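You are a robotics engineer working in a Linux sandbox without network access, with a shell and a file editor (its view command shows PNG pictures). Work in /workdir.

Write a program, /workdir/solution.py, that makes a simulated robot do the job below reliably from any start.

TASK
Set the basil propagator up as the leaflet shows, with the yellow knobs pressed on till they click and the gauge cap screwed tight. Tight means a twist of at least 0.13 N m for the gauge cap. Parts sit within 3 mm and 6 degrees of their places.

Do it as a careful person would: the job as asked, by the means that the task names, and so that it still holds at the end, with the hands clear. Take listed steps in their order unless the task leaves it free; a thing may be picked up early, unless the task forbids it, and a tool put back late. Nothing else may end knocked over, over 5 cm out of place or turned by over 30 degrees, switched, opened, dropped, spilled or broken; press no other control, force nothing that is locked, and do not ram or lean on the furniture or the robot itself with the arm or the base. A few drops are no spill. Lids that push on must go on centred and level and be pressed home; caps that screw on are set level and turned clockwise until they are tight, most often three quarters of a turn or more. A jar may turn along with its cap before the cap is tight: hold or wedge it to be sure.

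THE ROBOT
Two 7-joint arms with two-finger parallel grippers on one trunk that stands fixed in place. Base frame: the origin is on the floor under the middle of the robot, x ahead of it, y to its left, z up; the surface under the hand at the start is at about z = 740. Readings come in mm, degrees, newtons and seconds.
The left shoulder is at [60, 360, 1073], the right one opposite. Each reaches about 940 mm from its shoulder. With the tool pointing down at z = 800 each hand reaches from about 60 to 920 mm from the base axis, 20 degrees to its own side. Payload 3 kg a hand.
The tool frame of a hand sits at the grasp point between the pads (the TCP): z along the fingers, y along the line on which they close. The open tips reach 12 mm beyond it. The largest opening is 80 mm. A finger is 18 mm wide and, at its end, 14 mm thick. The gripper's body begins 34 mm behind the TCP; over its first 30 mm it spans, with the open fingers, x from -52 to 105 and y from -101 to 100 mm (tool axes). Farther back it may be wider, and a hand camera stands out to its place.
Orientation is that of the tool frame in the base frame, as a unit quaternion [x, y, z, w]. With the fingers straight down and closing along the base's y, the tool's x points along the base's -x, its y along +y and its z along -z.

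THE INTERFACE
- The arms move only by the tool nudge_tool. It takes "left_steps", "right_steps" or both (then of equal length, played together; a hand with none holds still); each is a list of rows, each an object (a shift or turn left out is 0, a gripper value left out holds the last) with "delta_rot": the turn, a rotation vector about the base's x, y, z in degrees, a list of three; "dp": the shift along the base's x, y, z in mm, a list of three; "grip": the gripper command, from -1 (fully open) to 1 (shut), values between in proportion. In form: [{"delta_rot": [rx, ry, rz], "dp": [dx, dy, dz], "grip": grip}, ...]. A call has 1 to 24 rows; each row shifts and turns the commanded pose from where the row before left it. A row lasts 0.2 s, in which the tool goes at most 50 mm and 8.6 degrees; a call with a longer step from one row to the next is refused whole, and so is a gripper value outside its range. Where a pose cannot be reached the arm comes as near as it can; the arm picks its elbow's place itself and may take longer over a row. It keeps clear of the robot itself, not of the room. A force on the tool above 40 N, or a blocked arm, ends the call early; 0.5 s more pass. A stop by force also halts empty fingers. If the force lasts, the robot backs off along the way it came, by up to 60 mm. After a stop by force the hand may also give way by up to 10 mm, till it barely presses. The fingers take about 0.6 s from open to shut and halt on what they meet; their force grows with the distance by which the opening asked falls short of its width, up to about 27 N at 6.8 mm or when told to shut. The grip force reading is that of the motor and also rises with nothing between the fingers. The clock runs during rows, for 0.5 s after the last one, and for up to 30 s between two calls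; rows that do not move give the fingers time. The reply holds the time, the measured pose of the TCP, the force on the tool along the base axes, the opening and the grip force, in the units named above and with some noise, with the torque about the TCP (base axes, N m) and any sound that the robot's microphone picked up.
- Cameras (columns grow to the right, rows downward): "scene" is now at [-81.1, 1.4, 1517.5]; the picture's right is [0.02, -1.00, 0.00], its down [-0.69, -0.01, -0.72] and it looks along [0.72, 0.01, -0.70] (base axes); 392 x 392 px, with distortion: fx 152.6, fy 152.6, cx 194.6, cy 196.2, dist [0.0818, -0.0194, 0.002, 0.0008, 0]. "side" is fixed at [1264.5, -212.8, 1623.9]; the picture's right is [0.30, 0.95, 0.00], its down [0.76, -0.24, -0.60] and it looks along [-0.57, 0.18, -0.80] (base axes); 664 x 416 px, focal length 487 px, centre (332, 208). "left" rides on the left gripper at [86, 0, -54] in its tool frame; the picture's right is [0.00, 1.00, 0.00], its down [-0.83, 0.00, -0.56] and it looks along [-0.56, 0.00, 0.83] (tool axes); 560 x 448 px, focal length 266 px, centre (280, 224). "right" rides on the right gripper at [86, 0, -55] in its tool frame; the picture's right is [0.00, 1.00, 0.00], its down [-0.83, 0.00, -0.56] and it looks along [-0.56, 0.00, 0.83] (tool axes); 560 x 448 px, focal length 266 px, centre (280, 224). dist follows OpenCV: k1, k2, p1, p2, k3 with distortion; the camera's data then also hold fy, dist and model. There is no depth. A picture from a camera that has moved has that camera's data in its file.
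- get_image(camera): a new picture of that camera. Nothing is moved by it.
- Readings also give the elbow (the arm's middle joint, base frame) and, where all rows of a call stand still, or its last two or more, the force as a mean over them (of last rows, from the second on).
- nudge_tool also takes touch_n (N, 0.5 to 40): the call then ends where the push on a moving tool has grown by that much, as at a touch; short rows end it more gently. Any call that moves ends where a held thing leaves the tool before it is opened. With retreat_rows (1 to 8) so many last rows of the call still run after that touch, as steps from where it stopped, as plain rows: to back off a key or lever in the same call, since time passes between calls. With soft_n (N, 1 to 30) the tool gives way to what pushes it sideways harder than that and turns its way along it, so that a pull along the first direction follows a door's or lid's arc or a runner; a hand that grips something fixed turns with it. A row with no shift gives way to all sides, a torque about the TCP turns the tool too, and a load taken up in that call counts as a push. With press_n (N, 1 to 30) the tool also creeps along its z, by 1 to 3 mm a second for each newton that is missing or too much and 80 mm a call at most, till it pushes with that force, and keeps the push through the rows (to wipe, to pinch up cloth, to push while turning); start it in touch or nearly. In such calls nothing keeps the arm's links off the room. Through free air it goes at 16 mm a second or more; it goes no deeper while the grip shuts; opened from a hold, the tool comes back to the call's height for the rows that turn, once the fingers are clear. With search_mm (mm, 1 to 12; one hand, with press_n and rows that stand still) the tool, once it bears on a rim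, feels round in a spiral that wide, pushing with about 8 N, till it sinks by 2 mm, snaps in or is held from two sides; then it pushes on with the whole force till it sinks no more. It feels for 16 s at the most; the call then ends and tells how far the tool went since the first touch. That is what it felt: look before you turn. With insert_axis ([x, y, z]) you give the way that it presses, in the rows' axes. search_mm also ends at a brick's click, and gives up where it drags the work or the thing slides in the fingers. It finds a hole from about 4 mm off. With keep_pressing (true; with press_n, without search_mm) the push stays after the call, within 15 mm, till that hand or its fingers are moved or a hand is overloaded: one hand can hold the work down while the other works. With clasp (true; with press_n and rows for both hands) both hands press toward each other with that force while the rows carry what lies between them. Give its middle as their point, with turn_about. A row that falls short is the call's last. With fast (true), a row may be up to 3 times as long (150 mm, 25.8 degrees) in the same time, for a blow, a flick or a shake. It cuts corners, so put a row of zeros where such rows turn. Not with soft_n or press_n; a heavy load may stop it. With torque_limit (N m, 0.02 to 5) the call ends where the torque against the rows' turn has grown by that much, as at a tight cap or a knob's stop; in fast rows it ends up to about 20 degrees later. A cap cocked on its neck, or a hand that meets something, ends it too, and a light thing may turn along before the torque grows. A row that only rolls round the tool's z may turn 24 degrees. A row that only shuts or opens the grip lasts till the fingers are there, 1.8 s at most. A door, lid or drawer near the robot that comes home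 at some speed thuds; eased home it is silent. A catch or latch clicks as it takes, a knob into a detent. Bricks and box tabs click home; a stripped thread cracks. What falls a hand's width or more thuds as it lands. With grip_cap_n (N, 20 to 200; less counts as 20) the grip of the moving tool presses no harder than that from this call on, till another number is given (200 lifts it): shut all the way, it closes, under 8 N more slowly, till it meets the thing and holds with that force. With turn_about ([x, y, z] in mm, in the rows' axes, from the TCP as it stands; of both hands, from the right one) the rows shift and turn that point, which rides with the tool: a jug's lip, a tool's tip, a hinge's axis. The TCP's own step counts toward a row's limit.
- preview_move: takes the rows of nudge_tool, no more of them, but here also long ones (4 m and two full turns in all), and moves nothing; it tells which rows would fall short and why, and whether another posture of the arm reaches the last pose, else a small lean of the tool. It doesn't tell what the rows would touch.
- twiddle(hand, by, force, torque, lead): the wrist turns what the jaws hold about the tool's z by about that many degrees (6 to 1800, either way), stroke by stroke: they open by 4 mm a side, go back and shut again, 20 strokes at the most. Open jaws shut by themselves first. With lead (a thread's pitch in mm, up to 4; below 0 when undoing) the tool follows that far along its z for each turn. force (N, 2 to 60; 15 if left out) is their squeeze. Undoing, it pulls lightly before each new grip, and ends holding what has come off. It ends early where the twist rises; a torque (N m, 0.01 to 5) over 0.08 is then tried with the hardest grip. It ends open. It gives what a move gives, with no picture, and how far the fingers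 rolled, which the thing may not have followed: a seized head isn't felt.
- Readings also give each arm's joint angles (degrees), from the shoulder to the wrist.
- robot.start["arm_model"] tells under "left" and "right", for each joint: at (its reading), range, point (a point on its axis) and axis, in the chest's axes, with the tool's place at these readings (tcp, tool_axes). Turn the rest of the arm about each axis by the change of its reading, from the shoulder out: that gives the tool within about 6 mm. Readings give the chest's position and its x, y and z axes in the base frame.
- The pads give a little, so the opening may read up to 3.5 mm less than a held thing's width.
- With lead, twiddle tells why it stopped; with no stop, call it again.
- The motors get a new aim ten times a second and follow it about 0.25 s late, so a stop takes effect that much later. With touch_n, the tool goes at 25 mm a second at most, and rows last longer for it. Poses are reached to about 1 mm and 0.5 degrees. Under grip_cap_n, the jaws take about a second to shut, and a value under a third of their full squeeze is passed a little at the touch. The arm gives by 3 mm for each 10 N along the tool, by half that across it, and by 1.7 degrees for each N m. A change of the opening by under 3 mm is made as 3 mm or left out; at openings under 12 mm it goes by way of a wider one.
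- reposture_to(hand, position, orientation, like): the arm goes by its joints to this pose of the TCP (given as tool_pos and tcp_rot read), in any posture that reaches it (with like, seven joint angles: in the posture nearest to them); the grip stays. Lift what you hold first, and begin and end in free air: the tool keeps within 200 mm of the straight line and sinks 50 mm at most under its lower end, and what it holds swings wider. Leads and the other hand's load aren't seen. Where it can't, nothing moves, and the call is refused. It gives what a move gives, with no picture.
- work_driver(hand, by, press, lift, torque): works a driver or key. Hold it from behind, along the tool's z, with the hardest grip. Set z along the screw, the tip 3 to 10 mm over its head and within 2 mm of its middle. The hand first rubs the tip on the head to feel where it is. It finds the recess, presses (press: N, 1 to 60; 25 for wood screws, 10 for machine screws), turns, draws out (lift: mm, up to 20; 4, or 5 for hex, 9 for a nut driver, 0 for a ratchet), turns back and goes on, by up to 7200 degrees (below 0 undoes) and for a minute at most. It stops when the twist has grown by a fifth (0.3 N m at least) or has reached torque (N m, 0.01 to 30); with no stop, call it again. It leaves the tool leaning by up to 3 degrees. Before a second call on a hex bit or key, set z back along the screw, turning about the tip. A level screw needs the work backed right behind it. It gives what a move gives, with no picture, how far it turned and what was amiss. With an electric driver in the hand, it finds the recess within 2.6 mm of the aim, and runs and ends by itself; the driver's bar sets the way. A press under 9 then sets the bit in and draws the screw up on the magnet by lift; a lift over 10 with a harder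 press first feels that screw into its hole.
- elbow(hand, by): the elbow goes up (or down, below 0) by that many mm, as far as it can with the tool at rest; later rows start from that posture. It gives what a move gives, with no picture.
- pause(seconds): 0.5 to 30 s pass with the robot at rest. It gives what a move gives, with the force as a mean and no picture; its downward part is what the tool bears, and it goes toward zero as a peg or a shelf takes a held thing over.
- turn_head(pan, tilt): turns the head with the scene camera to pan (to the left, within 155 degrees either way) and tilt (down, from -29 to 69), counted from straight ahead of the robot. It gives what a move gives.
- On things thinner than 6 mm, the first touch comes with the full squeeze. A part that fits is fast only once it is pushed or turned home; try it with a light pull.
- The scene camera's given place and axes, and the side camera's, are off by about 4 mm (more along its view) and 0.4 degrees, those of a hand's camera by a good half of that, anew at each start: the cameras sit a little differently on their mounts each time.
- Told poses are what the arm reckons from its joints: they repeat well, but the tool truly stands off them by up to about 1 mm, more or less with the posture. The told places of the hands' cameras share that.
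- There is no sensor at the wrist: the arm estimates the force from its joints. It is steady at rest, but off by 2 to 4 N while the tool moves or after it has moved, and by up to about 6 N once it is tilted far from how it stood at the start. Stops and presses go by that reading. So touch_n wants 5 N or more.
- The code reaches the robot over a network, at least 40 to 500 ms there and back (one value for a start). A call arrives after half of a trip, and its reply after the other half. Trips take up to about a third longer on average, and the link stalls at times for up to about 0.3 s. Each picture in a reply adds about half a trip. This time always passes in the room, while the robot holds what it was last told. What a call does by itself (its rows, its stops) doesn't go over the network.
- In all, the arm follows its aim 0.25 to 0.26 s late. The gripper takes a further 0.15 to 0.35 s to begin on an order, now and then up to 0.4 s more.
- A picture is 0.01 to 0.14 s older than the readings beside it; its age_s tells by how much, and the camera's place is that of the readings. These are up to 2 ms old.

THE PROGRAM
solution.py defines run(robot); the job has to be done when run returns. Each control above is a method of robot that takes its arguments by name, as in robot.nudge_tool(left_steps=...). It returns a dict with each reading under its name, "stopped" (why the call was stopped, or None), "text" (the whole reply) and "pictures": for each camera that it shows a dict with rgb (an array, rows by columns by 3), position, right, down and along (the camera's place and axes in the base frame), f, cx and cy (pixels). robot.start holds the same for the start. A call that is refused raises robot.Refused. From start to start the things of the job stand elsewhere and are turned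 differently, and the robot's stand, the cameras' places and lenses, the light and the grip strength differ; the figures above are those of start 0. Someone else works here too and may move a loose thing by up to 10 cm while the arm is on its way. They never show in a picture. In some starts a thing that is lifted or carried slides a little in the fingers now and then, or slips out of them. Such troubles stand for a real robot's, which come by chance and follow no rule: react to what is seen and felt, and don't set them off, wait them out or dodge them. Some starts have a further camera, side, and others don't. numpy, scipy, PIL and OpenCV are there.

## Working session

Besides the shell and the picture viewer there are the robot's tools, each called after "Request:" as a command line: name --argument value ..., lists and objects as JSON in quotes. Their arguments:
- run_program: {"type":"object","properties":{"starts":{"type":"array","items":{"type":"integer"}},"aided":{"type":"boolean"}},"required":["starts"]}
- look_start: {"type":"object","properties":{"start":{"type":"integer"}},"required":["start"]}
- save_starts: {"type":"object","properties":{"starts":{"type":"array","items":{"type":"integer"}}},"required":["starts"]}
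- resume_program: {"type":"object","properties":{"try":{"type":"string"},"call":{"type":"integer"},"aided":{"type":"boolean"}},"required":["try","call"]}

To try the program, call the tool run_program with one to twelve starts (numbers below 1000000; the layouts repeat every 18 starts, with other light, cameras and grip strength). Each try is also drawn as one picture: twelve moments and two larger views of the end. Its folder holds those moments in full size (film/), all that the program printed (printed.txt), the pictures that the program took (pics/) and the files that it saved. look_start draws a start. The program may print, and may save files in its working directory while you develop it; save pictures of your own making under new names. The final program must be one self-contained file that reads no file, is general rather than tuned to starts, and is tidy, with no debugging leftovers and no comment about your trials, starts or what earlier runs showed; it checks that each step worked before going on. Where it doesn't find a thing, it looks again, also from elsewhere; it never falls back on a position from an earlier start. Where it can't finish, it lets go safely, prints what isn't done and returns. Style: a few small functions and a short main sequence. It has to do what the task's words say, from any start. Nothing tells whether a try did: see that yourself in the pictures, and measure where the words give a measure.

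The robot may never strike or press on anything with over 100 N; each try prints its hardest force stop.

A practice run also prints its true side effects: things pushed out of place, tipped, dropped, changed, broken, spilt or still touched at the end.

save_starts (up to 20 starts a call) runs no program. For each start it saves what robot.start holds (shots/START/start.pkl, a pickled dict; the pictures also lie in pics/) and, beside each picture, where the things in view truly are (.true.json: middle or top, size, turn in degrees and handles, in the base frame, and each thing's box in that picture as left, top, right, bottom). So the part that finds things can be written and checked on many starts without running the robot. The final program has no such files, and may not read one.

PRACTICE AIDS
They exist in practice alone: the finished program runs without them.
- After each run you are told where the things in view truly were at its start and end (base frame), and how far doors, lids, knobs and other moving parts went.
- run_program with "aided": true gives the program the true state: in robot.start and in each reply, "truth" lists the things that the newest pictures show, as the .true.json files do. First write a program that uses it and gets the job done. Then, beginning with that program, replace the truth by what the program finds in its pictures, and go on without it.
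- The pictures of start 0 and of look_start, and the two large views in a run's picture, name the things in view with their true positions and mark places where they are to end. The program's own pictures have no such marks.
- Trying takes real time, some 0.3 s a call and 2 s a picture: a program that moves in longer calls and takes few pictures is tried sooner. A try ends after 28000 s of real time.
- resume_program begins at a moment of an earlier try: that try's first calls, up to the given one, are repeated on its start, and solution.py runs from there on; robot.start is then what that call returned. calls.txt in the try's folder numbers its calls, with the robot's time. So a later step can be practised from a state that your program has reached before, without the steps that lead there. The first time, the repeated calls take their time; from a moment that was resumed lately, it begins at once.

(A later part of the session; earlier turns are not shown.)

```bash
cd /workdir; sed -n '11871,11943p' runs/027_start234/log.txt | grep -E '^  (fit|locate) dome' | sed 's/  */ /g' | cut -c1-130 | head -20; python3 dv.py 027_start234 3 1 1746r 1748 1749 1772 1773 1789
```

```text
 fit dome v[1740] -> [615.9 69.4 806. 0. 0. 0. ] d [3.2 3.4 0. 0. 0. 0. ] m 0.05 
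 fit dome v[1741, 1742] -> [ 881.9 -385.5 743.1 0. 0. 0. ] d [8.1 0.5 0. 0. 0. 0. ] m 0.71 
 locate dome v[1743] floor 744.0 [ 848.7 137.2 797.9 0. 0. -146.5] 0.48 tilt 147 low 742.2
 locate dome v[1743] floor 805.0 [617.4 -90.4 835.6 0. -0.4 -89.7] 0.51 tilt 90 low 806.1
 locate dome v[1744] floor 744.0 [ 799.7 -380.9 775.6 -0. 77. 50.2] 0.46 tilt 92 low 744.5
 locate dome v[1744] floor 805.0 [ 756.6 -161. 858.5 -0. -98.9 -118.5] 0.18 tilt 154 low 800.0
 locate dome v[1745] floor 744.0 [598.2 -51. 773.6 0. 91.2 -1.9] 0.54 tilt 91 low 743.1
 locate dome v[1745] floor 805.0 [596.7 -54.6 834.9 0. 91.6 -1.3] 0.61 tilt 92 low 804.2
 locate dome v[1746, 1747, 1748, 1749] floor 805.0 [621. -42. 835.9 0. -1. -89.5] 0.3 tilt 90 low 806.4
 locate dome v[1750] floor 744.0 [ 603.3 -102.2 801.3 -0. -126.2 72.6] 0.52 tilt 146 low 745.7
 locate dome v[1750] floor 805.0 [ 614.9 82. 834.2 0. -1.1 -104.8] 0.61 tilt 105 low 794.2
 locate dome v[1751, 1752, 1753, 1754] floor 805.0 [494.2 94. 836.1 0. -0.1 90.2] 0.22 tilt 90 low 806.5
 locate dome v[1755] floor 744.0 [866. 193.1 773.1 0. 98.4 14.2] 0.3 tilt 99 low 736.7
 locate dome v[1755] floor 805.0 [678. -0.1 834.9 0. 0.1 82.5] 0.54 tilt 82 low 805.7
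 locate dome v[1756] floor 744.0 [599.2 75.5 773.7 -0. -90.5 -2.4] 0.51 tilt 91 low 743.8
 locate dome v[1756] floor 805.0 [597.5 80.6 834.9 -0. -92.2 -0.4] 0.6 tilt 92 low 803.7
 locate dome v[1757, 1758, 1759, 1760] floor 805.0 [499.3 138.3 832.8 0. 0.1 86.1] 0.17 tilt 86 low 803.3
```

View /workdir/v/m.png

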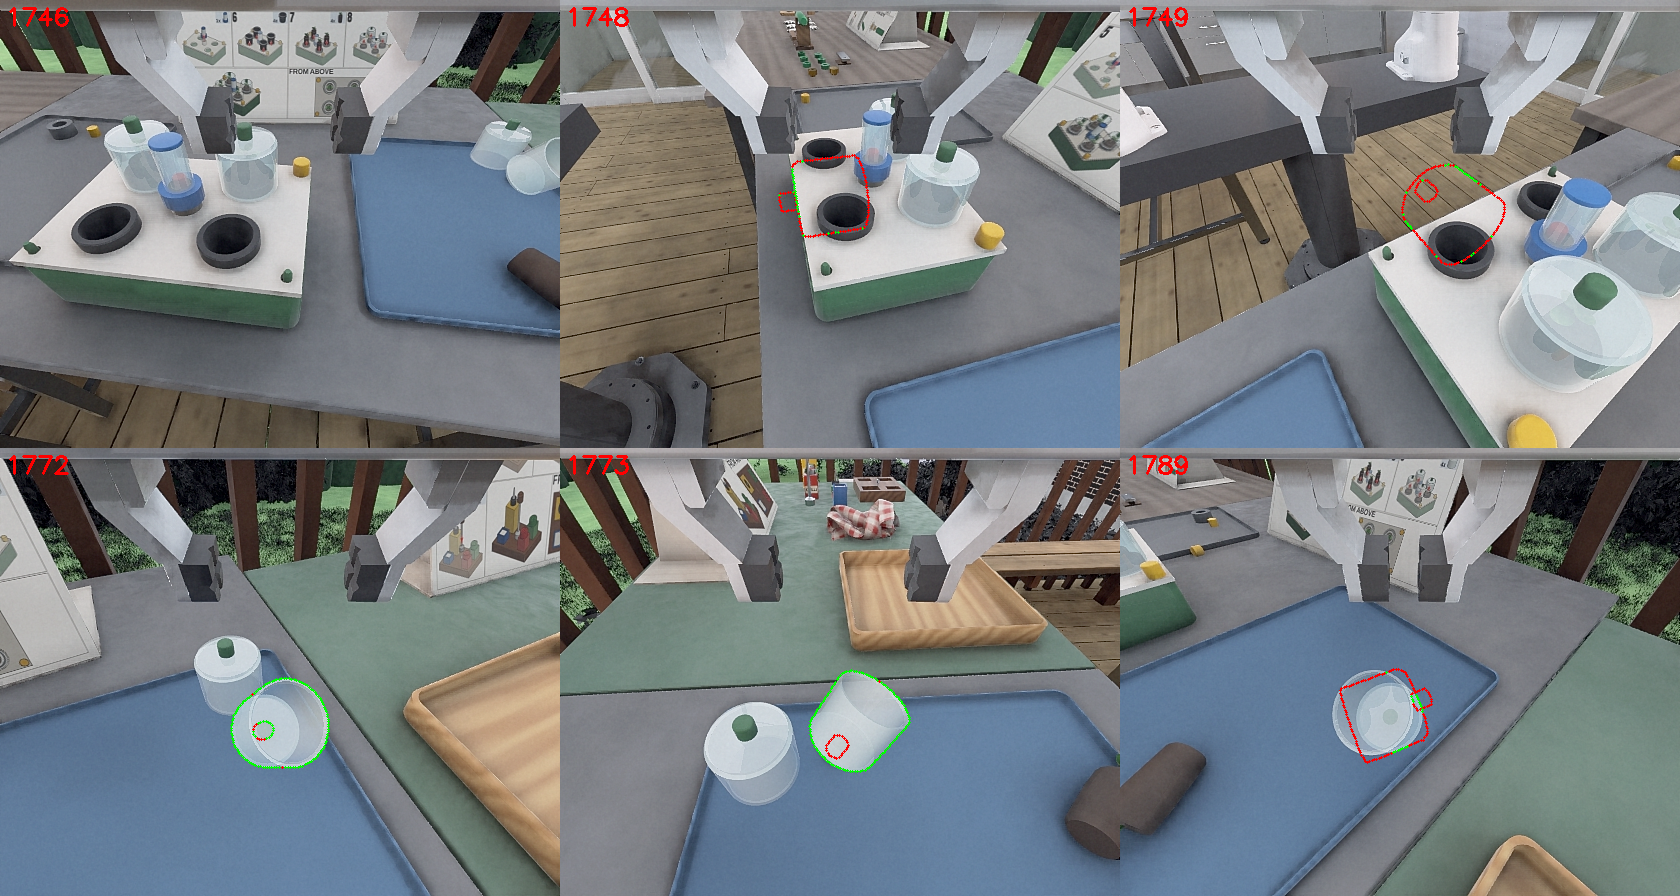

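```bash
cd /workdir; ls; ls src x; wc -l src/*; cat build.sh; nproc; free -g
```

```text
__pycache__
build.sh
caltest.py
core.py
core_016.py
dv.py
ed.py
last.py
lg.sh
lg2.sh
lib0.py
meas.py
mont.py
pics
runs
sg.py
sh2.py
shape.py
shots
solution.py
src
src_016
src_019
src_023
src_old
st.py
start0
summ.py
t_deck.py
t_ex.py
t_loc.py
t_sh.py
t_thr.py
t_tray.py
t_zoom.py
tp.py
tp2.py
tv.py
v
x
zoom.py
src:
a_head.py
b_parts.py
c_see.py
d_hand.py
e_job.py
f_steps.py
z_dev.py

x:
e1.py
e2.py
e3.py
e4.py
e5.py
e6.py
e7.py
e8.py
e9.py
   79 src/a_head.py
  104 src/b_parts.py
  202 src/c_see.py
  306 src/d_hand.py
  434 src/e_job.py
  141 src/f_steps.py
   72 src/z_dev.py
 1338 total
#!/bin/sh
cd /workdir; cat src/[a-y]_*.py > core.py
if [ "$1" = final ]; then cp core.py solution.py; else cat core.py src/z_dev.py $1 > solution.py; fi
python3 -m pyflakes core.py 2>/dev/null; python3 -m py_compile solution.py
2
               total        used        free      shared  buff/cache   available
Mem:               3           0           3           0           0           3
Swap:              0           0           0
```

```bash
cd /workdir; cat src/a_head.py src/b_parts.py
```

```text
"""Assemble the basil propagator in the order of its leaflet.

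The right hand slides the tank to where both arms reach it. The left hand fits the deck, the
four knobs, the float and the gauge cap; the right hand fits the pots, seedlings and domes.
Parts are found by fitting their outlines to the pictures of the hand cameras.
Units are mm, degrees and newtons. A pose is (x, y, z, yaw, tip about x, tip about y).
"""
from contextlib import suppress
from copy import copy
from dataclasses import dataclass, replace
from functools import cache
from itertools import product

import cv2
import numpy as np
from scipy.ndimage import gaussian_filter1d, map_coordinates
from scipy.spatial.transform import Rotation

TABLE, TRAY, RIM, DECK_TOP = 740.0, 744.0, 800.0, 805.0
UP = np.array([0.0, 0.0, 1.0])


class Trouble(Exception):
    """A step that could not be done."""


def require(condition, trouble):
    if not condition:
        raise Trouble(trouble)


def turn(x=0.0, y=0.0, z=0.0):
    return Rotation.from_rotvec([x, y, z], degrees=True).as_matrix()


def pose_at(x, y, z, yaw=0.0):
    return np.array([x, y, z, yaw, 0.0, 0.0])


def axes_of(pose):
    return turn(pose[4], pose[5]) @ turn(z=pose[3])


def direction(vector):
    return float(np.degrees(np.arctan2(vector[1], vector[0])))


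def tipped(tilt, heading):
    """The tips about x and y that tilt the top of a part toward a heading."""
    return tilt * turn(z=heading)[:2, 1]


def pose_of(position, axes):
    top = axes[:, 2]
    tips = tipped(direction((top[2], np.hypot(top[0], top[1]))), direction(top))
    return np.r_[position, direction(turn(*tips).T @ axes[:, 0]), tips]


def tilt_of(pose):
    return abs(wrap(np.hypot(pose[4], pose[5])))


def upright(pose):
    return tilt_of(pose) < 8


def placed(points, pose):
    """Points of a part, given from the middle of its foot, in the base frame."""
    return np.asarray(points) @ axes_of(pose).T + pose[:3]


def apart(a, b):
    return float(np.hypot(a[0] - b[0], a[1] - b[1]))


def wrap(angle, period=360.0):
    return (angle + period / 2) % period - period / 2


# ---------------------------------------------------------------- the parts

COLOURS = {'light': (0.33, 0.33, 0.33), 'dim': (-0.33, -0.33, -0.33), 'black': (0.5, -0.2, -1.0),
           'yellow': (0.5, 0.3, -0.8), 'red': (1.0, -0.6, -0.4), 'green': (-1.0, 2.0, -1.0),
           'blue': (-1.0, 0.0, 1.0), 'brown': (1.0, -0.3, -1.2)}


def ring(radius, z, x=0.0, y=0.0):
    a = np.linspace(0, 2 * np.pi, 32, endpoint=False)
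    return np.c_[x + radius * np.cos(a), y + radius * np.sin(a), np.full(32, z)]


def corners(x, y):
    return [(x, y), (x, -y), (-x, -y), (-x, y)]


def oblong(length, width, radius, z):
    return np.vstack([ring(radius, z, x, y) for x, y in corners(length / 2 - radius, width / 2 - radius)])


@dataclass
class Piece:
    """A convex piece of a part, spanned by level loops, or a hole that is seen through all its loops."""
    colour: str
    loops: list
    hole: bool = False


@dataclass(eq=False)
class Part:
    name: str
    pieces: list
    columns: list       # (x, y, radius, height) of upright cylinders that enclose it
    grasp: float        # height of the fingertips over its foot when it is held
    width: float        # its width there
    rests: tuple = (0,)     # tilts at which it can rest on a flat floor
    round: bool = True


@dataclass(eq=False)
class Thing:
    part: Part
    pose: np.ndarray


STUDS, POT_HOLES = corners(103, 68), corners(53, 41)
TANK = Part('tank', [Piece('green', [oblong(228, 158, 14, 60), oblong(227, 157, 14, 4)])]
            + [Piece('green', [ring(3.2, 60, *s), ring(3.2, 73, *s), ring(2, 76, *s)]) for s in STUDS],
            [(x, y, 16, 65) for x in range(-100, 101, 25) for y in range(-66, 67, 22) if abs(x) > 90 or abs(y) > 60],
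            0, 0, round=False)
TANK_WALL = (77.5, 0, 36)      # where the TCP holds the tank, from its middle
DECK = Part('deck', [Piece('light', [oblong(230, 160, 0.1, 5), oblong(230, 160, 0.1, 0)])]
            + [Piece('dim', [ring(22.5, 5, *h), ring(22.5, -0.7, *h)], True) for h in POT_HOLES]
            + [Piece('dim', [ring(4.2, 5, *s)], True) for s in STUDS],
            [(0, 0, 14.5, 28)], 8, 30, round=False)
STUD = Part('stud', [Piece('green', [ring(3.2, 0), ring(3.2, 8), ring(2, 11)])], [(0, 0, 3.2, 11)], 0, 0)
KNOB = Part('knob', [Piece('yellow', [ring(9, 0), ring(9, 13.7), ring(8, 14.7)]), Piece('dim', [ring(3.4, 0)], True)],
            [(0, 0, 9, 15)], 3.5, 18, (0, 90, 180))
FLOAT = Part('float', [Piece('red', [ring(6, 82.5), ring(6, 96), ring(5, 97.5)]), Piece('red', [ring(3, 30), ring(3, 82.5)]),
                       Piece('light', [ring(10, 0), ring(10, 25.5), ring(3, 30)])], [(0, 0, 10, 30), (0, 0, 6, 98)], 86.5, 12, (0, 93))
FLOAT_HEAD = Part('float', FLOAT.pieces[:1], FLOAT.columns, 0, 0)
TRAY_RIM = Part('tray', [Piece('dim', [oblong(320, 274, 14, 6), oblong(320, 274, 14, -2)])],
                [(x, y, 2, 8) for x in range(-162, 163, 6) for y in range(-138, 139, 6) if abs(x) > 160 or abs(y) > 136],
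                0, 0, round=False)
HOLDER = Part('holder', [], [(0, 0, 20, 18)], 0, 0)
CAP = Part('gauge cap', [Piece('blue', [ring(19, 0), ring(19, 15)]), Piece('blue', [ring(12.9, 54.6), ring(12.9, 57)])],
           [(0, 0, 19, 15), (0, 0, 13, 58)], 35, 28, (0, 98, 180))
POT = Part('pot', [Piece('black', [ring(25.1, 33.7), ring(25.1, 44), ring(24, 45)]), Piece('dim', [ring(19.7, 45)], True),
                   Piece('black', [ring(18.8, 0), ring(20, 33.7)])], [(0, 0, 25.5, 45)], 34.5, 51, (0, 79, 180))
POT_RIM = Part('pot', POT.pieces[:2], POT.columns, 0, 0)
SEEDLING = Part('seedling', [Piece('brown', [ring(14.7, 0.5), ring(16.9, 50)])], [(0, 0, 17, 73)], 41, 34.2, (0, 88))
DOME = Part('dome', [Piece('dim', [ring(7, 50), ring(7, 61), ring(6, 62)]),
                     Piece('light', [ring(29.5, 0), ring(29.5, 45), ring(27, 49)])], [(0, 0, 30, 52), (0, 0, 7, 64)], 53, 14, (0, 90, 149))


def points_of(part):
    return np.vstack([loop for piece in part.pieces for loop in piece.loops])


def lowest(part, pose):
    return placed(points_of(part), pose)[:, 2].min()


def middle(part, pose):
    return placed((0, 0, points_of(part)[:, 2].max() / 2), pose)


def tipping_angle(part):
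    points = points_of(part)
    return direction((points[:, 2].max() / 2, points[points[:, 2] < 1, 0].max()))


def resting(part, axes, spot):
    """The pose of a part that is turned as `axes` tells and touches the floor with its middle over a spot."""
    pose = pose_of((0, 0, 0), axes)
    return pose_of(spot[:3] - np.r_[middle(part, pose)[:2], lowest(part, pose)], axes)


def squashed(part, width):
    """The part as it looks when the fingers press it to a width along its y."""
    scale = [1, min(1.0, (width + 0.5) / part.width) if part is POT else 1, 1]
    return replace(part, pieces=[replace(piece, loops=[loop * scale for loop in piece.loops]) for piece in part.pieces])
```

```bash
cd /workdir; cat src/c_see.py
```

```text
# ---------------------------------------------------------------- seeing

# By how much a fit may change each value of a pose.
SHIFT, FLAT, FREE = [3, 3, 0, 0, 0, 0], [3, 3, 0, 1.5, 0, 0], [3, 3, 3, 1.5, 1.5, 1.5]


def finger_points(opening):
    """Convex pieces of the two fingers, in the tool frame."""
    levels = [(11, 10, -1.5, 15.5), (-10.5, 11, -1.5, 18), (-25, 12.5, 9, 27), (-40, 12.5, 9, 27)]
    return [np.array([(sx * x, side * (opening / 2 + y), z) for z, x, *ys in pair for y in ys for sx in (-1, 1)])
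            for side in (-1, 1) for pair in zip(levels, levels[1:])]


class View:
    """A picture of a hand camera. `mount` is the camera's offset from its told place."""

    def __init__(self, picture, tcp, axes, opening, mount):
        self.picture, self.mount = picture, mount
        rgb = picture['rgb'].astype(np.float32) + 8
        tint = rgb[::4, ::4].reshape(-1, 3) / rgb[::4, ::4].reshape(-1, 3).mean(1, keepdims=True)
        self.rgb = rgb / np.median(tint[np.ptp(tint, axis=1) <= np.quantile(np.ptp(tint, axis=1), 0.4)], axis=0)
        self.level = cv2.GaussianBlur(self.rgb.max(2), (0, 0), 3)
        u, _, vt = np.linalg.svd(np.array([picture[k] for k in ('right', 'down', 'along')]).T)
        self.axes = u @ vt
        self.clear = np.pad(np.ones(np.subtract(self.level.shape, 6), np.uint8), 3)
        self.cover([piece @ axes.T + tcp for piece in finger_points(opening)])

    def cover(self, bodies):
        hidden = np.zeros_like(self.clear)
        for body in bodies:
            cv2.fillConvexPoly(hidden, cv2.convexHull(self.project(body).round().astype(np.int32)), 1)
        self.clear = self.clear * (1 - cv2.dilate(hidden, np.ones((5, 5), np.uint8)))

    def without(self, things):
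        """The same view, blind where these things stand."""
        view = copy(self)
        view.cover([placed(np.vstack([ring(radius + 1, 0, x, y), ring(radius + 1, height, x, y)]), thing.pose)
                    for thing in things for x, y, radius, height in thing.part.columns])
        return view

    def project(self, points, mount=None):
        mount = self.mount if mount is None else mount
        p = self.picture
        q = ((points - p['position']) @ self.axes - mount[:3]) @ turn(*mount[3:])
        q = q[..., :2] / np.maximum(q[..., 2:], 5.0)
        return q * p['f'] + [p['cx'] - 0.5, p['cy'] - 0.5]

    def shade(self, colour):
        return self.rgb @ np.array(COLOURS[colour], np.float32)


def sample(image, pixels, order=1):
    return map_coordinates(image, [pixels[..., 1], pixels[..., 0]], order=order)


def contour(body, flat):
    """Evenly spaced points round the picture `flat` of a convex body, with their outward normals."""
    hull = cv2.convexHull(flat, returnPoints=False).ravel()
    sides = flat[np.roll(hull, -1)] - flat[hull]
    length = np.linalg.norm(sides, axis=1)
    along = np.linspace(0, length.sum(), int(np.clip(length.sum() / 2.5, 12, 240)), endpoint=False)
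    k = np.minimum(np.searchsorted(np.cumsum(length), along, side='right'), len(hull) - 1)
    share = (along - np.cumsum(length)[k] + length[k]) / length[k]
    return (body[hull[k]] + share[:, None] * (body[np.roll(hull, -1)[k]] - body[hull[k]]),
            np.c_[sides[k, 1], -sides[k, 0]] / length[k, None])


def outline(view, part, pose):
    """Yield each piece with the visible points of its contour and the normals that lead off its colour."""
    eye = (view.picture['position'] - pose[:3]) @ axes_of(pose)[:, 2]
    pieces = [p for p in part.pieces if not p.hole or (eye > p.loops[0][0, 2]) == (p.loops[0][0, 2] > 0)]
    bodies = [(piece, body) for piece in pieces for body in (piece.loops if piece.hole else [np.vstack(piece.loops)])]
    flats = [view.project(placed(body, pose)).astype(np.float32) for _, body in bodies]
    for (piece, body), flat in zip(bodies, flats):
        points, normals = contour(body, flat)
        pixels = view.project(placed(points, pose))
        keep = sample(view.clear, pixels, 0) > 0
        for (other, _), cover in zip(bodies, flats):
            if cover is not flat and (other is piece and body is not piece.loops[0] or other.colour == piece.colour and not (other.hole or piece.hole)):
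                cover = cv2.convexHull(cover)
                depth = np.array([cv2.pointPolygonTest(cover, tuple(map(float, p)), True) for p in pixels])
                keep &= depth > 0 if piece.hole else depth < -1
        yield piece, points[keep], normals[keep]


def find_edges(view, part, pose, reach):
    """Contour points, their normals, the nearby edges in the picture and how strong those are."""
    steps = np.arange(-reach - 2, reach + 2.1, 0.5)
    found = []
    for piece, points, normals in outline(view, part, pose):
        pixels = view.project(placed(points, pose))
        profile = sample(view.shade(piece.colour), pixels[:, None] + steps[:, None] * normals[:, None])
        slope = -gaussian_filter1d(profile, 1.6, axis=1, order=1, mode='nearest')
        best = (slope * (1 - 0.3 * (steps / reach) ** 2))[:, 4:-4].argmax(1) + 4
        a, b, c = (slope[np.arange(len(best)), best + i] for i in (-1, 0, 1))
        offset = steps[best] + np.clip(0.25 * (a - c) / np.minimum(a - 2 * b + c, -1e-6), -0.5, 0.5)
        strength = 7 * b / sample(view.level, pixels)
        found.append((points, normals, pixels + offset[:, None] * normals, np.clip(strength / 0.15 - 0.3, 0, 1)))
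    return [np.concatenate(column) for column in zip(*found)]


def fit(views, part, pose, slack, reach=6, mount_slack=np.zeros(6)):
    """Fit a pose, and the camera's mount if it has slack, to the edges in the pictures.

    `slack` is the expected error of each value; zero holds it fixed. A last value takes up the
    bleeding of edges. Returns the pose and the share of the outline that lies on an edge."""
    start = np.r_[pose, views[0].mount, 0.0]
    slack = np.r_[slack, mount_slack, 0.3]
    free, values = np.flatnonzero(slack), start.copy()
    for span in (reach, reach, (reach + 2) / 2, 2, 2):
        edges = [find_edges(view, part, values[:6], span) for view in views]
        weight = np.concatenate([e[3] for e in edges])
        if len(weight) < 12:
            return pose, 0.0

        def misses(v):
            mount = v[6:12] if mount_slack.any() else None
            return np.concatenate([((view.project(placed(points, v[:6]), mount) - seen) * normals).sum(1)
                                   for view, (points, normals, seen, _) in zip(views, edges)]) + v[12]

        for _ in range(3):
            miss = misses(values)
            slopes = np.array([(misses(values + 0.01 * np.eye(13)[i]) - miss) / 0.01 for i in free]).T
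            w = weight / (1 + (miss / (0.35 * span)) ** 2)
            prior = 1 / slack[free] ** 2
            values[free] -= np.linalg.solve((slopes.T * w) @ slopes + np.diag(prior),
                                            (slopes.T * w) @ miss + prior * (values - start)[free])
        if mount_slack.any():
            views[0].mount[:] = values[6:12]
    return values[:6], float(np.mean(weight * (np.abs(misses(values)) < 1.0)))


def shows(view, part, pose):
    """Whether a picture shows the part at this very pose."""
    return fit([view], part, pose, [0.3, 0.3, 0, 0, 0, 0], 3)[1] > 0.35


def candidates(views, part, z, area, count):
    """The likeliest poses of an upright part in an area, by a filter matched to its loops."""
    cell = 2.0 if part.round else 3.0
    size = int(max(np.abs(np.vstack(part.pieces[0].loops)[:, :2]).max() * 1.3 + 8, 40) / cell)
    xs, ys = (np.arange(low - size * cell, high + size * cell, cell) for low, high in (area[:2], area[2:]))
    grid = np.stack(np.meshgrid(xs, ys, [0.0]), -1)[:, :, 0]
    yaws = [0] if part.round else range(0, 180, 5)
    score = np.zeros((len(yaws), len(ys), len(xs)), np.float32)
    for piece in part.pieces if part.round else part.pieces[:1]:
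        for loop in piece.loops[:2]:
            plan = 0
            for view in views:
                pixels = view.project(grid + (z + loop[0, 2]) * UP).astype(np.float32)
                tone = view.shade(piece.colour) / cv2.blur(view.level, (41, 41))
                plan = plan + cv2.remap(tone, pixels, None, cv2.INTER_LINEAR, borderMode=cv2.BORDER_REPLICATE)
            for i, yaw in enumerate(yaws):
                disc = np.zeros((2 * size + 1,) * 2, np.float32)
                shape = cv2.convexHull(np.int32(((loop @ turn(z=yaw).T)[:, :2] / cell + size) * 16))
                cv2.fillConvexPoly(disc, shape, 1.0, shift=4)
                kernel = cv2.GaussianBlur(disc, (0, 0), 0.7) - cv2.GaussianBlur(disc, (0, 0), 2.5)
                score[i] += cv2.filter2D(plan, -1, kernel / np.abs(kernel).sum())
    best = score.max(0)
    peaks = best >= cv2.dilate(best, np.ones((7, 7), np.uint8))
    peaks &= sum(sample(view.clear, view.project(grid + z * UP), 0) for view in views) > 0
    peaks[:size] = peaks[-size:] = peaks[:, :size] = peaks[:, -size:] = False
    spots = sorted(zip(*np.nonzero(peaks)), key=lambda spot: -best[spot])[:count]
    return [pose_at(xs[c], ys[r], z, yaws[score[:, r, c].argmax()]) for r, c in spots]


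def detect(views, part, z, area, count=1):
    """Up to `count` upright parts in an area (x from, x to, y from, y to), best match first."""
    slack = [5, 5, 0, 0 if part.round else 3, 0, 0]
    fits = [fit(views, part, pose, slack, 4 if part.round else 8) for pose in candidates(views, part, z, area, count + 4)]
    found = []
    for pose, match in sorted(fits, key=lambda f: -f[1]):
        if all(apart(pose, other[0]) > 15 for other in found):
            found.append((pose, match))
    return found


def guesses(view, part, tilt, area, floor):
    """The poses in which a part may rest at a tilt with a piece of it at a blot of that piece's colour."""
    eye = np.asarray(view.picture['position'])
    poses = [resting(part, turn(*tipped(tilt, heading)), floor * UP) for heading in range(0, 360 if tilt % 180 else 1, 20)]
    for piece in (piece for piece in part.pieces if not piece.hole):
        body = np.vstack(piece.loops)
        blot = replace(part, pieces=[Piece(piece.colour, [ring(body[:, 0].max(), 0)])])
        for spot, pose in product(candidates([view], blot, floor + part.width / 2, area, 4), poses):
            centre, ray = placed(body.mean(0), pose), spot[:3] - eye
            yield pose + pose_at(*(eye + ray * (centre[2] - eye[2]) / ray[2] - centre))


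def locate(views, part, area, floor):
    """The best match (pose, share) for a part that stands or lies in an area, whichever way up."""
    def evidence(pose, share=None):
        weight = np.concatenate([find_edges(view, part, pose, 4)[3] for view in views] + [[0]])
        return (weight.mean() if share is None else share) * np.sqrt(len(weight))

    fits = []
    for tilt in part.rests:
        starts = sorted((pose for view in views[:2] for pose in guesses(view, part, tilt, area, floor)), key=evidence)
        fits += [fit(views, part, pose, [6, 6, 2, 0, 3, 3], 8) for pose in starts[-30 if tilt % 180 else -4:]]
    return max(fits, key=lambda f: evidence(*f), default=(None, 0.0))
```

```bash
cd /workdir; cat src/d_hand.py
```

```text
# ---------------------------------------------------------------- the hands

FINGERS_DOWN = np.diag([-1.0, 1.0, -1.0])
CAMERA = np.array([86.0, 0.0, -54.0])
TRAVEL = 910.0      # height of the TCP at which the empty hand clears everything
SLIP = 'left the tool'
LEAFLET = 925.0     # from here on the table is left to the leaflet, which leans back


def tool_axes(yaw, lean):
    """The fingers point down, leant by `lean` toward the heading `yaw`; the camera trails."""
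    return turn(z=yaw) @ turn(y=-lean) @ FINGERS_DOWN


class Hand:
    """One arm with its gripper and camera."""

    def __init__(self, robot, side):
        self.robot, self.side, self.reading = robot, side, robot.start
        self.sign = 1 if side == 'left' else -1
        self.shoulder = np.add(robot.start['chest position'], robot.start['arm_model'][side]['point'][0])
        self.mount, self.load, self.sounds = np.zeros(6), None, ''
        self.yaw, self.lean = self.bearing()

    def read(self, name):
        return self.reading[f'{self.side}_{name}']

    @property
    def tcp(self):
        return np.array(self.read('tool_pos'))

    @property
    def axes(self):
        return Rotation.from_quat(self.read('tcp_rot')).as_matrix()

    @property
    def opening(self):
        return self.read('gripper_width')

    def heading(self, point):
        return direction(point[:2] - self.shoulder[:2])

    def bearing(self, axes=None):
        """The heading of the tool, counted within the wrist's range, and its lean."""
        axes = self.axes if axes is None else axes
        return self.unwound(direction(axes[:, 1]) - 90, self.tcp), np.degrees(np.arcsin(-axes[2, 0]))

    def unwound(self, yaw, point):
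        centre = self.heading(point) - 50 * self.sign
        return centre + wrap(yaw - centre)

    def spare_reach(self, point, axes):
        """By how much the arm could stretch further at this pose of the tool."""
        arm = point - 207 * axes[:, 2] - self.shoulder
        along = arm @ axes[:, 2]
        return 712 - np.hypot(along, np.sqrt(arm @ arm - along ** 2) - 88)

    def within_reach(self, point, axes, margin=-4):
        return point + turn(z=self.heading(point))[:, 0] * min(0.0, self.spare_reach(point, axes) - margin)

    def yaws(self, point, step=10):
        """Headings of the tool that the wrist allows at a point."""
        return self.heading(point) + self.sign * np.arange(-190, 91, step)

    def note(self, reading):
        """Keep a reading and its sounds; returns why the arm stopped, if it did."""
        self.reading = reading
        self.sounds += ' '.join(line for line in reading['text'].splitlines() if 'heard' in line)
        if self.load and (self.opening < 2 or SLIP in (reading['stopped'] or '')):
            self.check_load()
        return reading['stopped']

    def run(self, rows, **options):
        for first in range(0, len(rows), 24):
            stopped = self.note(self.robot.nudge_tool(**{f'{self.side}_steps': rows[first:first + 24]}, **options))
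            if stopped:
                return stopped
        return None

    def rows(self, path):
        """The rows that lead through a list of (TCP, axes)."""
        path = [(self.tcp, self.axes)] + path
        return [{'dp': (b - a).tolist(), 'delta_rot': Rotation.from_matrix(s @ r.T).as_rotvec(degrees=True).tolist()}
                for (a, r), (b, s) in zip(path, path[1:])]

    def path(self, start, end, shares):
        """Poses between two (x, y, z, yaw, lean); the way bends inward where the arm is too short."""
        ways = [start + share * (end - start) for share in shares]
        return [(self.within_reach(way[:3], tool_axes(*way[3:])), tool_axes(*way[3:])) for way in ways]

    def reaches(self, point, yaw, lean):
        """Whether the joints allow a pose, coming from above."""
        start, end = np.r_[self.tcp[:2], TRAVEL, self.bearing()], np.r_[point[:2], TRAVEL, yaw, lean]
        rows = self.rows(self.path(start, end, np.linspace(0, 1, 12)) + [(point, tool_axes(yaw, lean))])
        text = self.robot.preview_move(**{f'{self.side}_steps': rows})['text']
        log('preview', point, yaw, lean, text[:200])
        return 'every row is in reach' in text

    def move(self, goal, yaw=None, lean=None, step=40.0, **options):
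        """Go straight to a pose, easing in and out."""
        start = np.r_[self.tcp, self.bearing()]
        end = np.r_[goal, self.yaw if yaw is None else yaw, self.lean if lean is None else lean]
        count = int(1.6 * max(np.linalg.norm((end - start)[:3]) / step, np.linalg.norm((end - start)[3:]) / 7.5)) + 1
        self.yaw, self.lean = end[3:]
        path = self.path(start, end, (1 - np.cos(np.pi * np.arange(1, count + 1) / count)) / 2)
        stopped = self.run(self.rows(path), **options)
        return self.move(goal, step=step, **options) if stopped and SLIP in stopped else stopped

    def go(self, goal, yaw=None, lean=None, step=40.0):
        """Move through free air."""
        stopped = self.move(goal, yaw, lean, step)
        if not stopped and np.linalg.norm(self.tcp - goal) > 3:
            stopped = self.move(goal, step=step)
        require(not stopped, f'the {self.side} hand was stopped: {stopped}')

    def travel(self, goal, yaw=None, lean=None, height=TRAVEL):
        """Go up to a height, across and down."""
        if self.tcp[2] < height - 5:
            self.go(np.r_[self.tcp[:2], height])
        self.go(np.r_[goal[:2], max(height, goal[2])], yaw, lean)
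        if goal[2] < height - 1:
            self.go(goal)

    def settle(self, goal, within=0.55):
        """Correct the play of the joints."""
        self.go(goal, step=10)
        for _ in range(4):
            if apart(self.tcp, goal) > within:
                self.run([{'dp': (0.7 * (goal - self.tcp)).tolist()}])

    def lower(self, goal, step=4.0):
        """Go down to a point or a touch; returns the height left."""
        self.move(goal, step=step, touch_n=6)
        return self.tcp[2] - goal[2]

    def press(self, force, rows, **options):
        """Push straight down while the rows are played."""
        return self.run(rows, press_n=force, insert_axis=[0, 0, -1], **options)

    def heard(self, *sounds):
        return any(sound in self.sounds for sound in sounds)

    def open_to(self, width):
        self.run([{'grip': float(np.clip(1 - width / 40, -1, 1))}])

    def hold(self, part, pose):
        """Note how a part lies in the fingers."""
        self.load = part, (pose[:3] - self.tcp) @ self.axes, self.axes.T @ axes_of(pose)

    @property
    def held(self):
        part, offset, axes = self.load
        return Thing(part, pose_of(self.tcp + self.axes @ offset, self.axes @ axes))

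    def tool_for(self, pose):
        """The TCP, heading and lean that bring the held part to a pose."""
        yaw, lean = self.bearing(axes_of(pose) @ self.load[2].T)
        return pose[:3] - tool_axes(yaw, lean) @ self.load[1], yaw, lean

    def check_load(self):
        """Look whether the part is still in the fingers and how far it has slid; returns the view."""
        thing, self.load = self.held, None
        require(self.opening > 2, f'the {thing.part.name} is not in the fingers')
        view, shape = self.look(), squashed(thing.part, self.opening)
        slack = [0.5, 0.5, 2, 0, 2, 2] if shape.round else FREE
        fits = [fit([view], shape, thing.pose - pose_at(0, 0, slide), slack) for slide in (-5, 0, 4, 8, 12)]
        pose, match = max(fits, key=lambda f: f[1] - 0.015 * abs(f[0][2] - thing.pose[2]))
        log('in hand', (pose[:3] - thing.pose[:3]) @ self.axes, (pose - thing.pose)[4:], round(match, 2))
        slid = match > 0.35 and (np.linalg.norm(pose[:3] - thing.pose[:3]) > 2.5 or not shape.round)
        self.hold(thing.part, pose if slid else thing.pose)
        require(match > 0.35, f'the {thing.part.name} is not seen in the fingers')
        return view

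    def look(self):
        self.note(self.robot.pause(seconds=0.6))
        picture = self.robot.get_image(camera=self.side)['pictures'][self.side]
        return View(picture, self.tcp, self.axes, self.opening, self.mount)

    def look_from(self, camera, yaw=0.0, lean=0.0):
        self.travel(np.asarray(camera) - tool_axes(yaw, lean) @ CAMERA, yaw, lean)
        return self.look()

    def retire(self):
        self.travel(np.array([470.0, 420.0 * self.sign, 980.0]), 0.0, 0.0)


# ---------------------------------------------------------------- room for the hand

def hand_boxes(opening):
    """Boxes (lower and upper corner) that enclose the hand, in the tool frame."""
    half = opening / 2
    return np.array([
        [(-9.5, -half - 15, -10), (9.5, half + 15, 12)], [(-11, -half - 21, -18), (11, half + 21, -10)],
        [(-11, -half - 26, -35), (11, half + 26, -18)], [(-22, -103, -60), (22, 103, -34)],
        [(-28, -103, -120), (28, 103, -60)], [(-45, -45, -150), (45, 45, -95)],
        [(-60, -60, -270), (60, 60, -150)], [(-53, -18, -90), (-20, 18, -46)], [(72, -15, -88), (107, 15, -51)], [(20, -9, -102), (90, 9, -70)]])


@cache
def hull_points(part):
    """Points on the columns that enclose a part."""
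    return np.vstack([ring(r, z, x, y)[::2] for x, y, radius, top in part.columns
                      for r, z in [(radius / 3, top)] + [(radius, z) for z in np.linspace(0, top, int(top / 6) + 2)]])


def obstacle_points(things, near, within=170):
    points = np.vstack([np.zeros((0, 3))] + [placed(hull_points(thing.part), thing.pose) for thing in things])
    return points[np.linalg.norm(points[:, :2] - near[:2], axis=1) < within]


def clearance(tcp, axes, opening, points, floor):
    """The least gap between the hand and the points, the leaflet or, for all but the fingers, the floor."""
    boxes = hand_boxes(opening)
    local = ((points - tcp) @ axes)[:, None]
    gaps = np.linalg.norm(np.maximum(np.maximum(boxes[:, 0] - local, local - boxes[:, 1]), 0), axis=2)
    walls = [(UP, floor), (np.array([-0.96, 0, 0.28]), 0.28 * TABLE - 0.96 * LEAFLET)]
    return min(gaps.min(initial=50.0), *(tcp @ normal + (boxes[3:] * (normal @ axes)).min(1).sum(1).min() - level
                                         for normal, level in walls))


def grasp_point(part, pose, axes):
    """Where the TCP goes, so that the pads reach down the part to its grasp height and stay off the floor."""
    top = axes_of(pose)[:, 2]
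    depth = 5 * np.hypot(top[0], top[1]) * axes[:, 2]
    pads = np.array([(x, 0, z) for x in (-9, 9) for z in (-10, 12)]) @ axes.T
    point = pose[:3] + (part.grasp - ((pads - depth) @ top).min()) * top - depth
    return point + max(0, lowest(part, pose) + 1.5 - point[2] - pads[:, 2].min()) * UP


def grasps(hand, part, pose, lean, things):
    """The headings with which the leaning hand reaches a part at `pose`, as (merit, gap, yaw).

    The tray's rim counts for less, since it only makes the grip shallow."""
    things = [t for t in things if not (t.part is POT and apart(t.pose, pose) < 5 or t.part is TANK and pose[2] > RIM - 40 and upright(pose))]
    hard, soft = (obstacle_points([t for t in things if (t.part is TRAY_RIM) == rim], pose, 130 + 4 * abs(lean)) for rim in (False, True))
    floor = DECK_TOP if lowest(part, pose) > TRAY + 16 else TRAY + 8
    yaws = hand.yaws(pose)
    if not upright(pose) and tilt_of(pose) < 170:
        along = (hand.unwound(direction(end * axes_of(pose)[:, 2]), pose) for end in (1, -1))
        yaws = [yaw for yaw in along if yaws.min() <= yaw <= yaws.max()]
    options = [(-99.0, -99.0, 0.0)]
    for yaw in yaws:
        axes = tool_axes(yaw, lean)
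        tcp = grasp_point(part, pose, axes)
        if hand.spare_reach(tcp, axes) > 0:
            gap = clearance(tcp, axes, part.width + 9, hard, floor)
            room = min(gap, 4 + clearance(tcp, axes, part.width + 9, soft, floor))
            options.append((min(room, 7) + 0.15 * min(room, 14) - abs(yaw - hand.heading(pose)) / 60, gap, yaw))
    return options


@dataclass(order=True)
class Plan:
    merit: float
    gap: float
    lean: float
    pick_yaw: float
    place_yaw: float = 0.0


def plan_transfer(hand, part, source, target, things):
    """The most upright way to take a standing part from `source` to `target` with room for the hand."""
    plans = []
    for lean in (0, 6, -6, 12, -12, 18, -18, 23, 28):
        pick, place = (max(grasps(hand, part, pose, lean, things)) for pose in (source, target))
        merit = min(pick[0], place[0]) + 0.3 * (pick[0] + place[0]) - abs(lean) / 6
        plans.append(Plan(merit, min(pick[1], place[1]), lean, pick[2], place[2]))
    return max(plans)


def plan_rescue(hand, part, pose, things):
    """The way to take a fallen part from which the hand can turn it farthest toward upright."""
    plans = []
    for lean in range(-50, 31, 5):
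        for merit, gap, yaw in grasps(hand, part, pose, lean, things):
            top = axes_of(pose)[:, 2] @ tool_axes(yaw, lean)
            righted = direction((-top[2], -top[0]))     # the lean at which the part would be upright
            plans.append(Plan(merit - max(-60 - righted, righted - 30, 0) / 10, gap, lean, yaw))
    return next((p for p in sorted(plans, reverse=True)[:20]
                 if hand.reaches(grasp_point(part, pose, tool_axes(p.pick_yaw, p.lean)), p.pick_yaw, p.lean)), min(plans))


def puttings(hand, spot, things):
    """The ways to set the held part down at a spot, as (merit, TCP, yaw, lean).

    It is stood up if the hand can turn it far enough, else laid so that it can be stood up next time."""
    part, offset, turned = hand.load
    points, steady = obstacle_points(things, spot, 300), tipping_angle(part) / 2
    for lean in (lean for lean in hand.lean + np.arange(-120, 121, 4) if -66 < lean < 35):
        tilt = tilt_of(pose_of(spot[:3], tool_axes(0, lean) @ turned))
        if tilt > steady and abs(tilt - part.rests[1]) > 20:
            continue
        for yaw in hand.yaws(spot, 20):
            axes = tool_axes(yaw, lean)
            pose = resting(part, axes @ turned, spot)
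            tcp = pose[:3] - axes @ offset
            gap = clearance(tcp, axes, hand.opening + 11, points, TRAY + 8)
            if gap > 1.5 and hand.spare_reach(tcp, axes) > 10:
                merit = 30 - 6 * tilt / steady - abs(yaw - hand.yaw) / 100
                if tilt > steady:
                    foot = hand.unwound(direction(-axes_of(pose)[:, 2]), spot)
                    again = tool_axes(foot, 25)
                    gap = min(gap, clearance(grasp_point(part, pose, again), again, part.width + 9, points, TRAY + 8))
                    merit = -abs(tilt - part.rests[1]) / 5 - abs(foot - hand.heading(spot)) / 30
                yield merit + min(gap, 7) + 0.15 * min(gap, 20), tcp, yaw, lean
```

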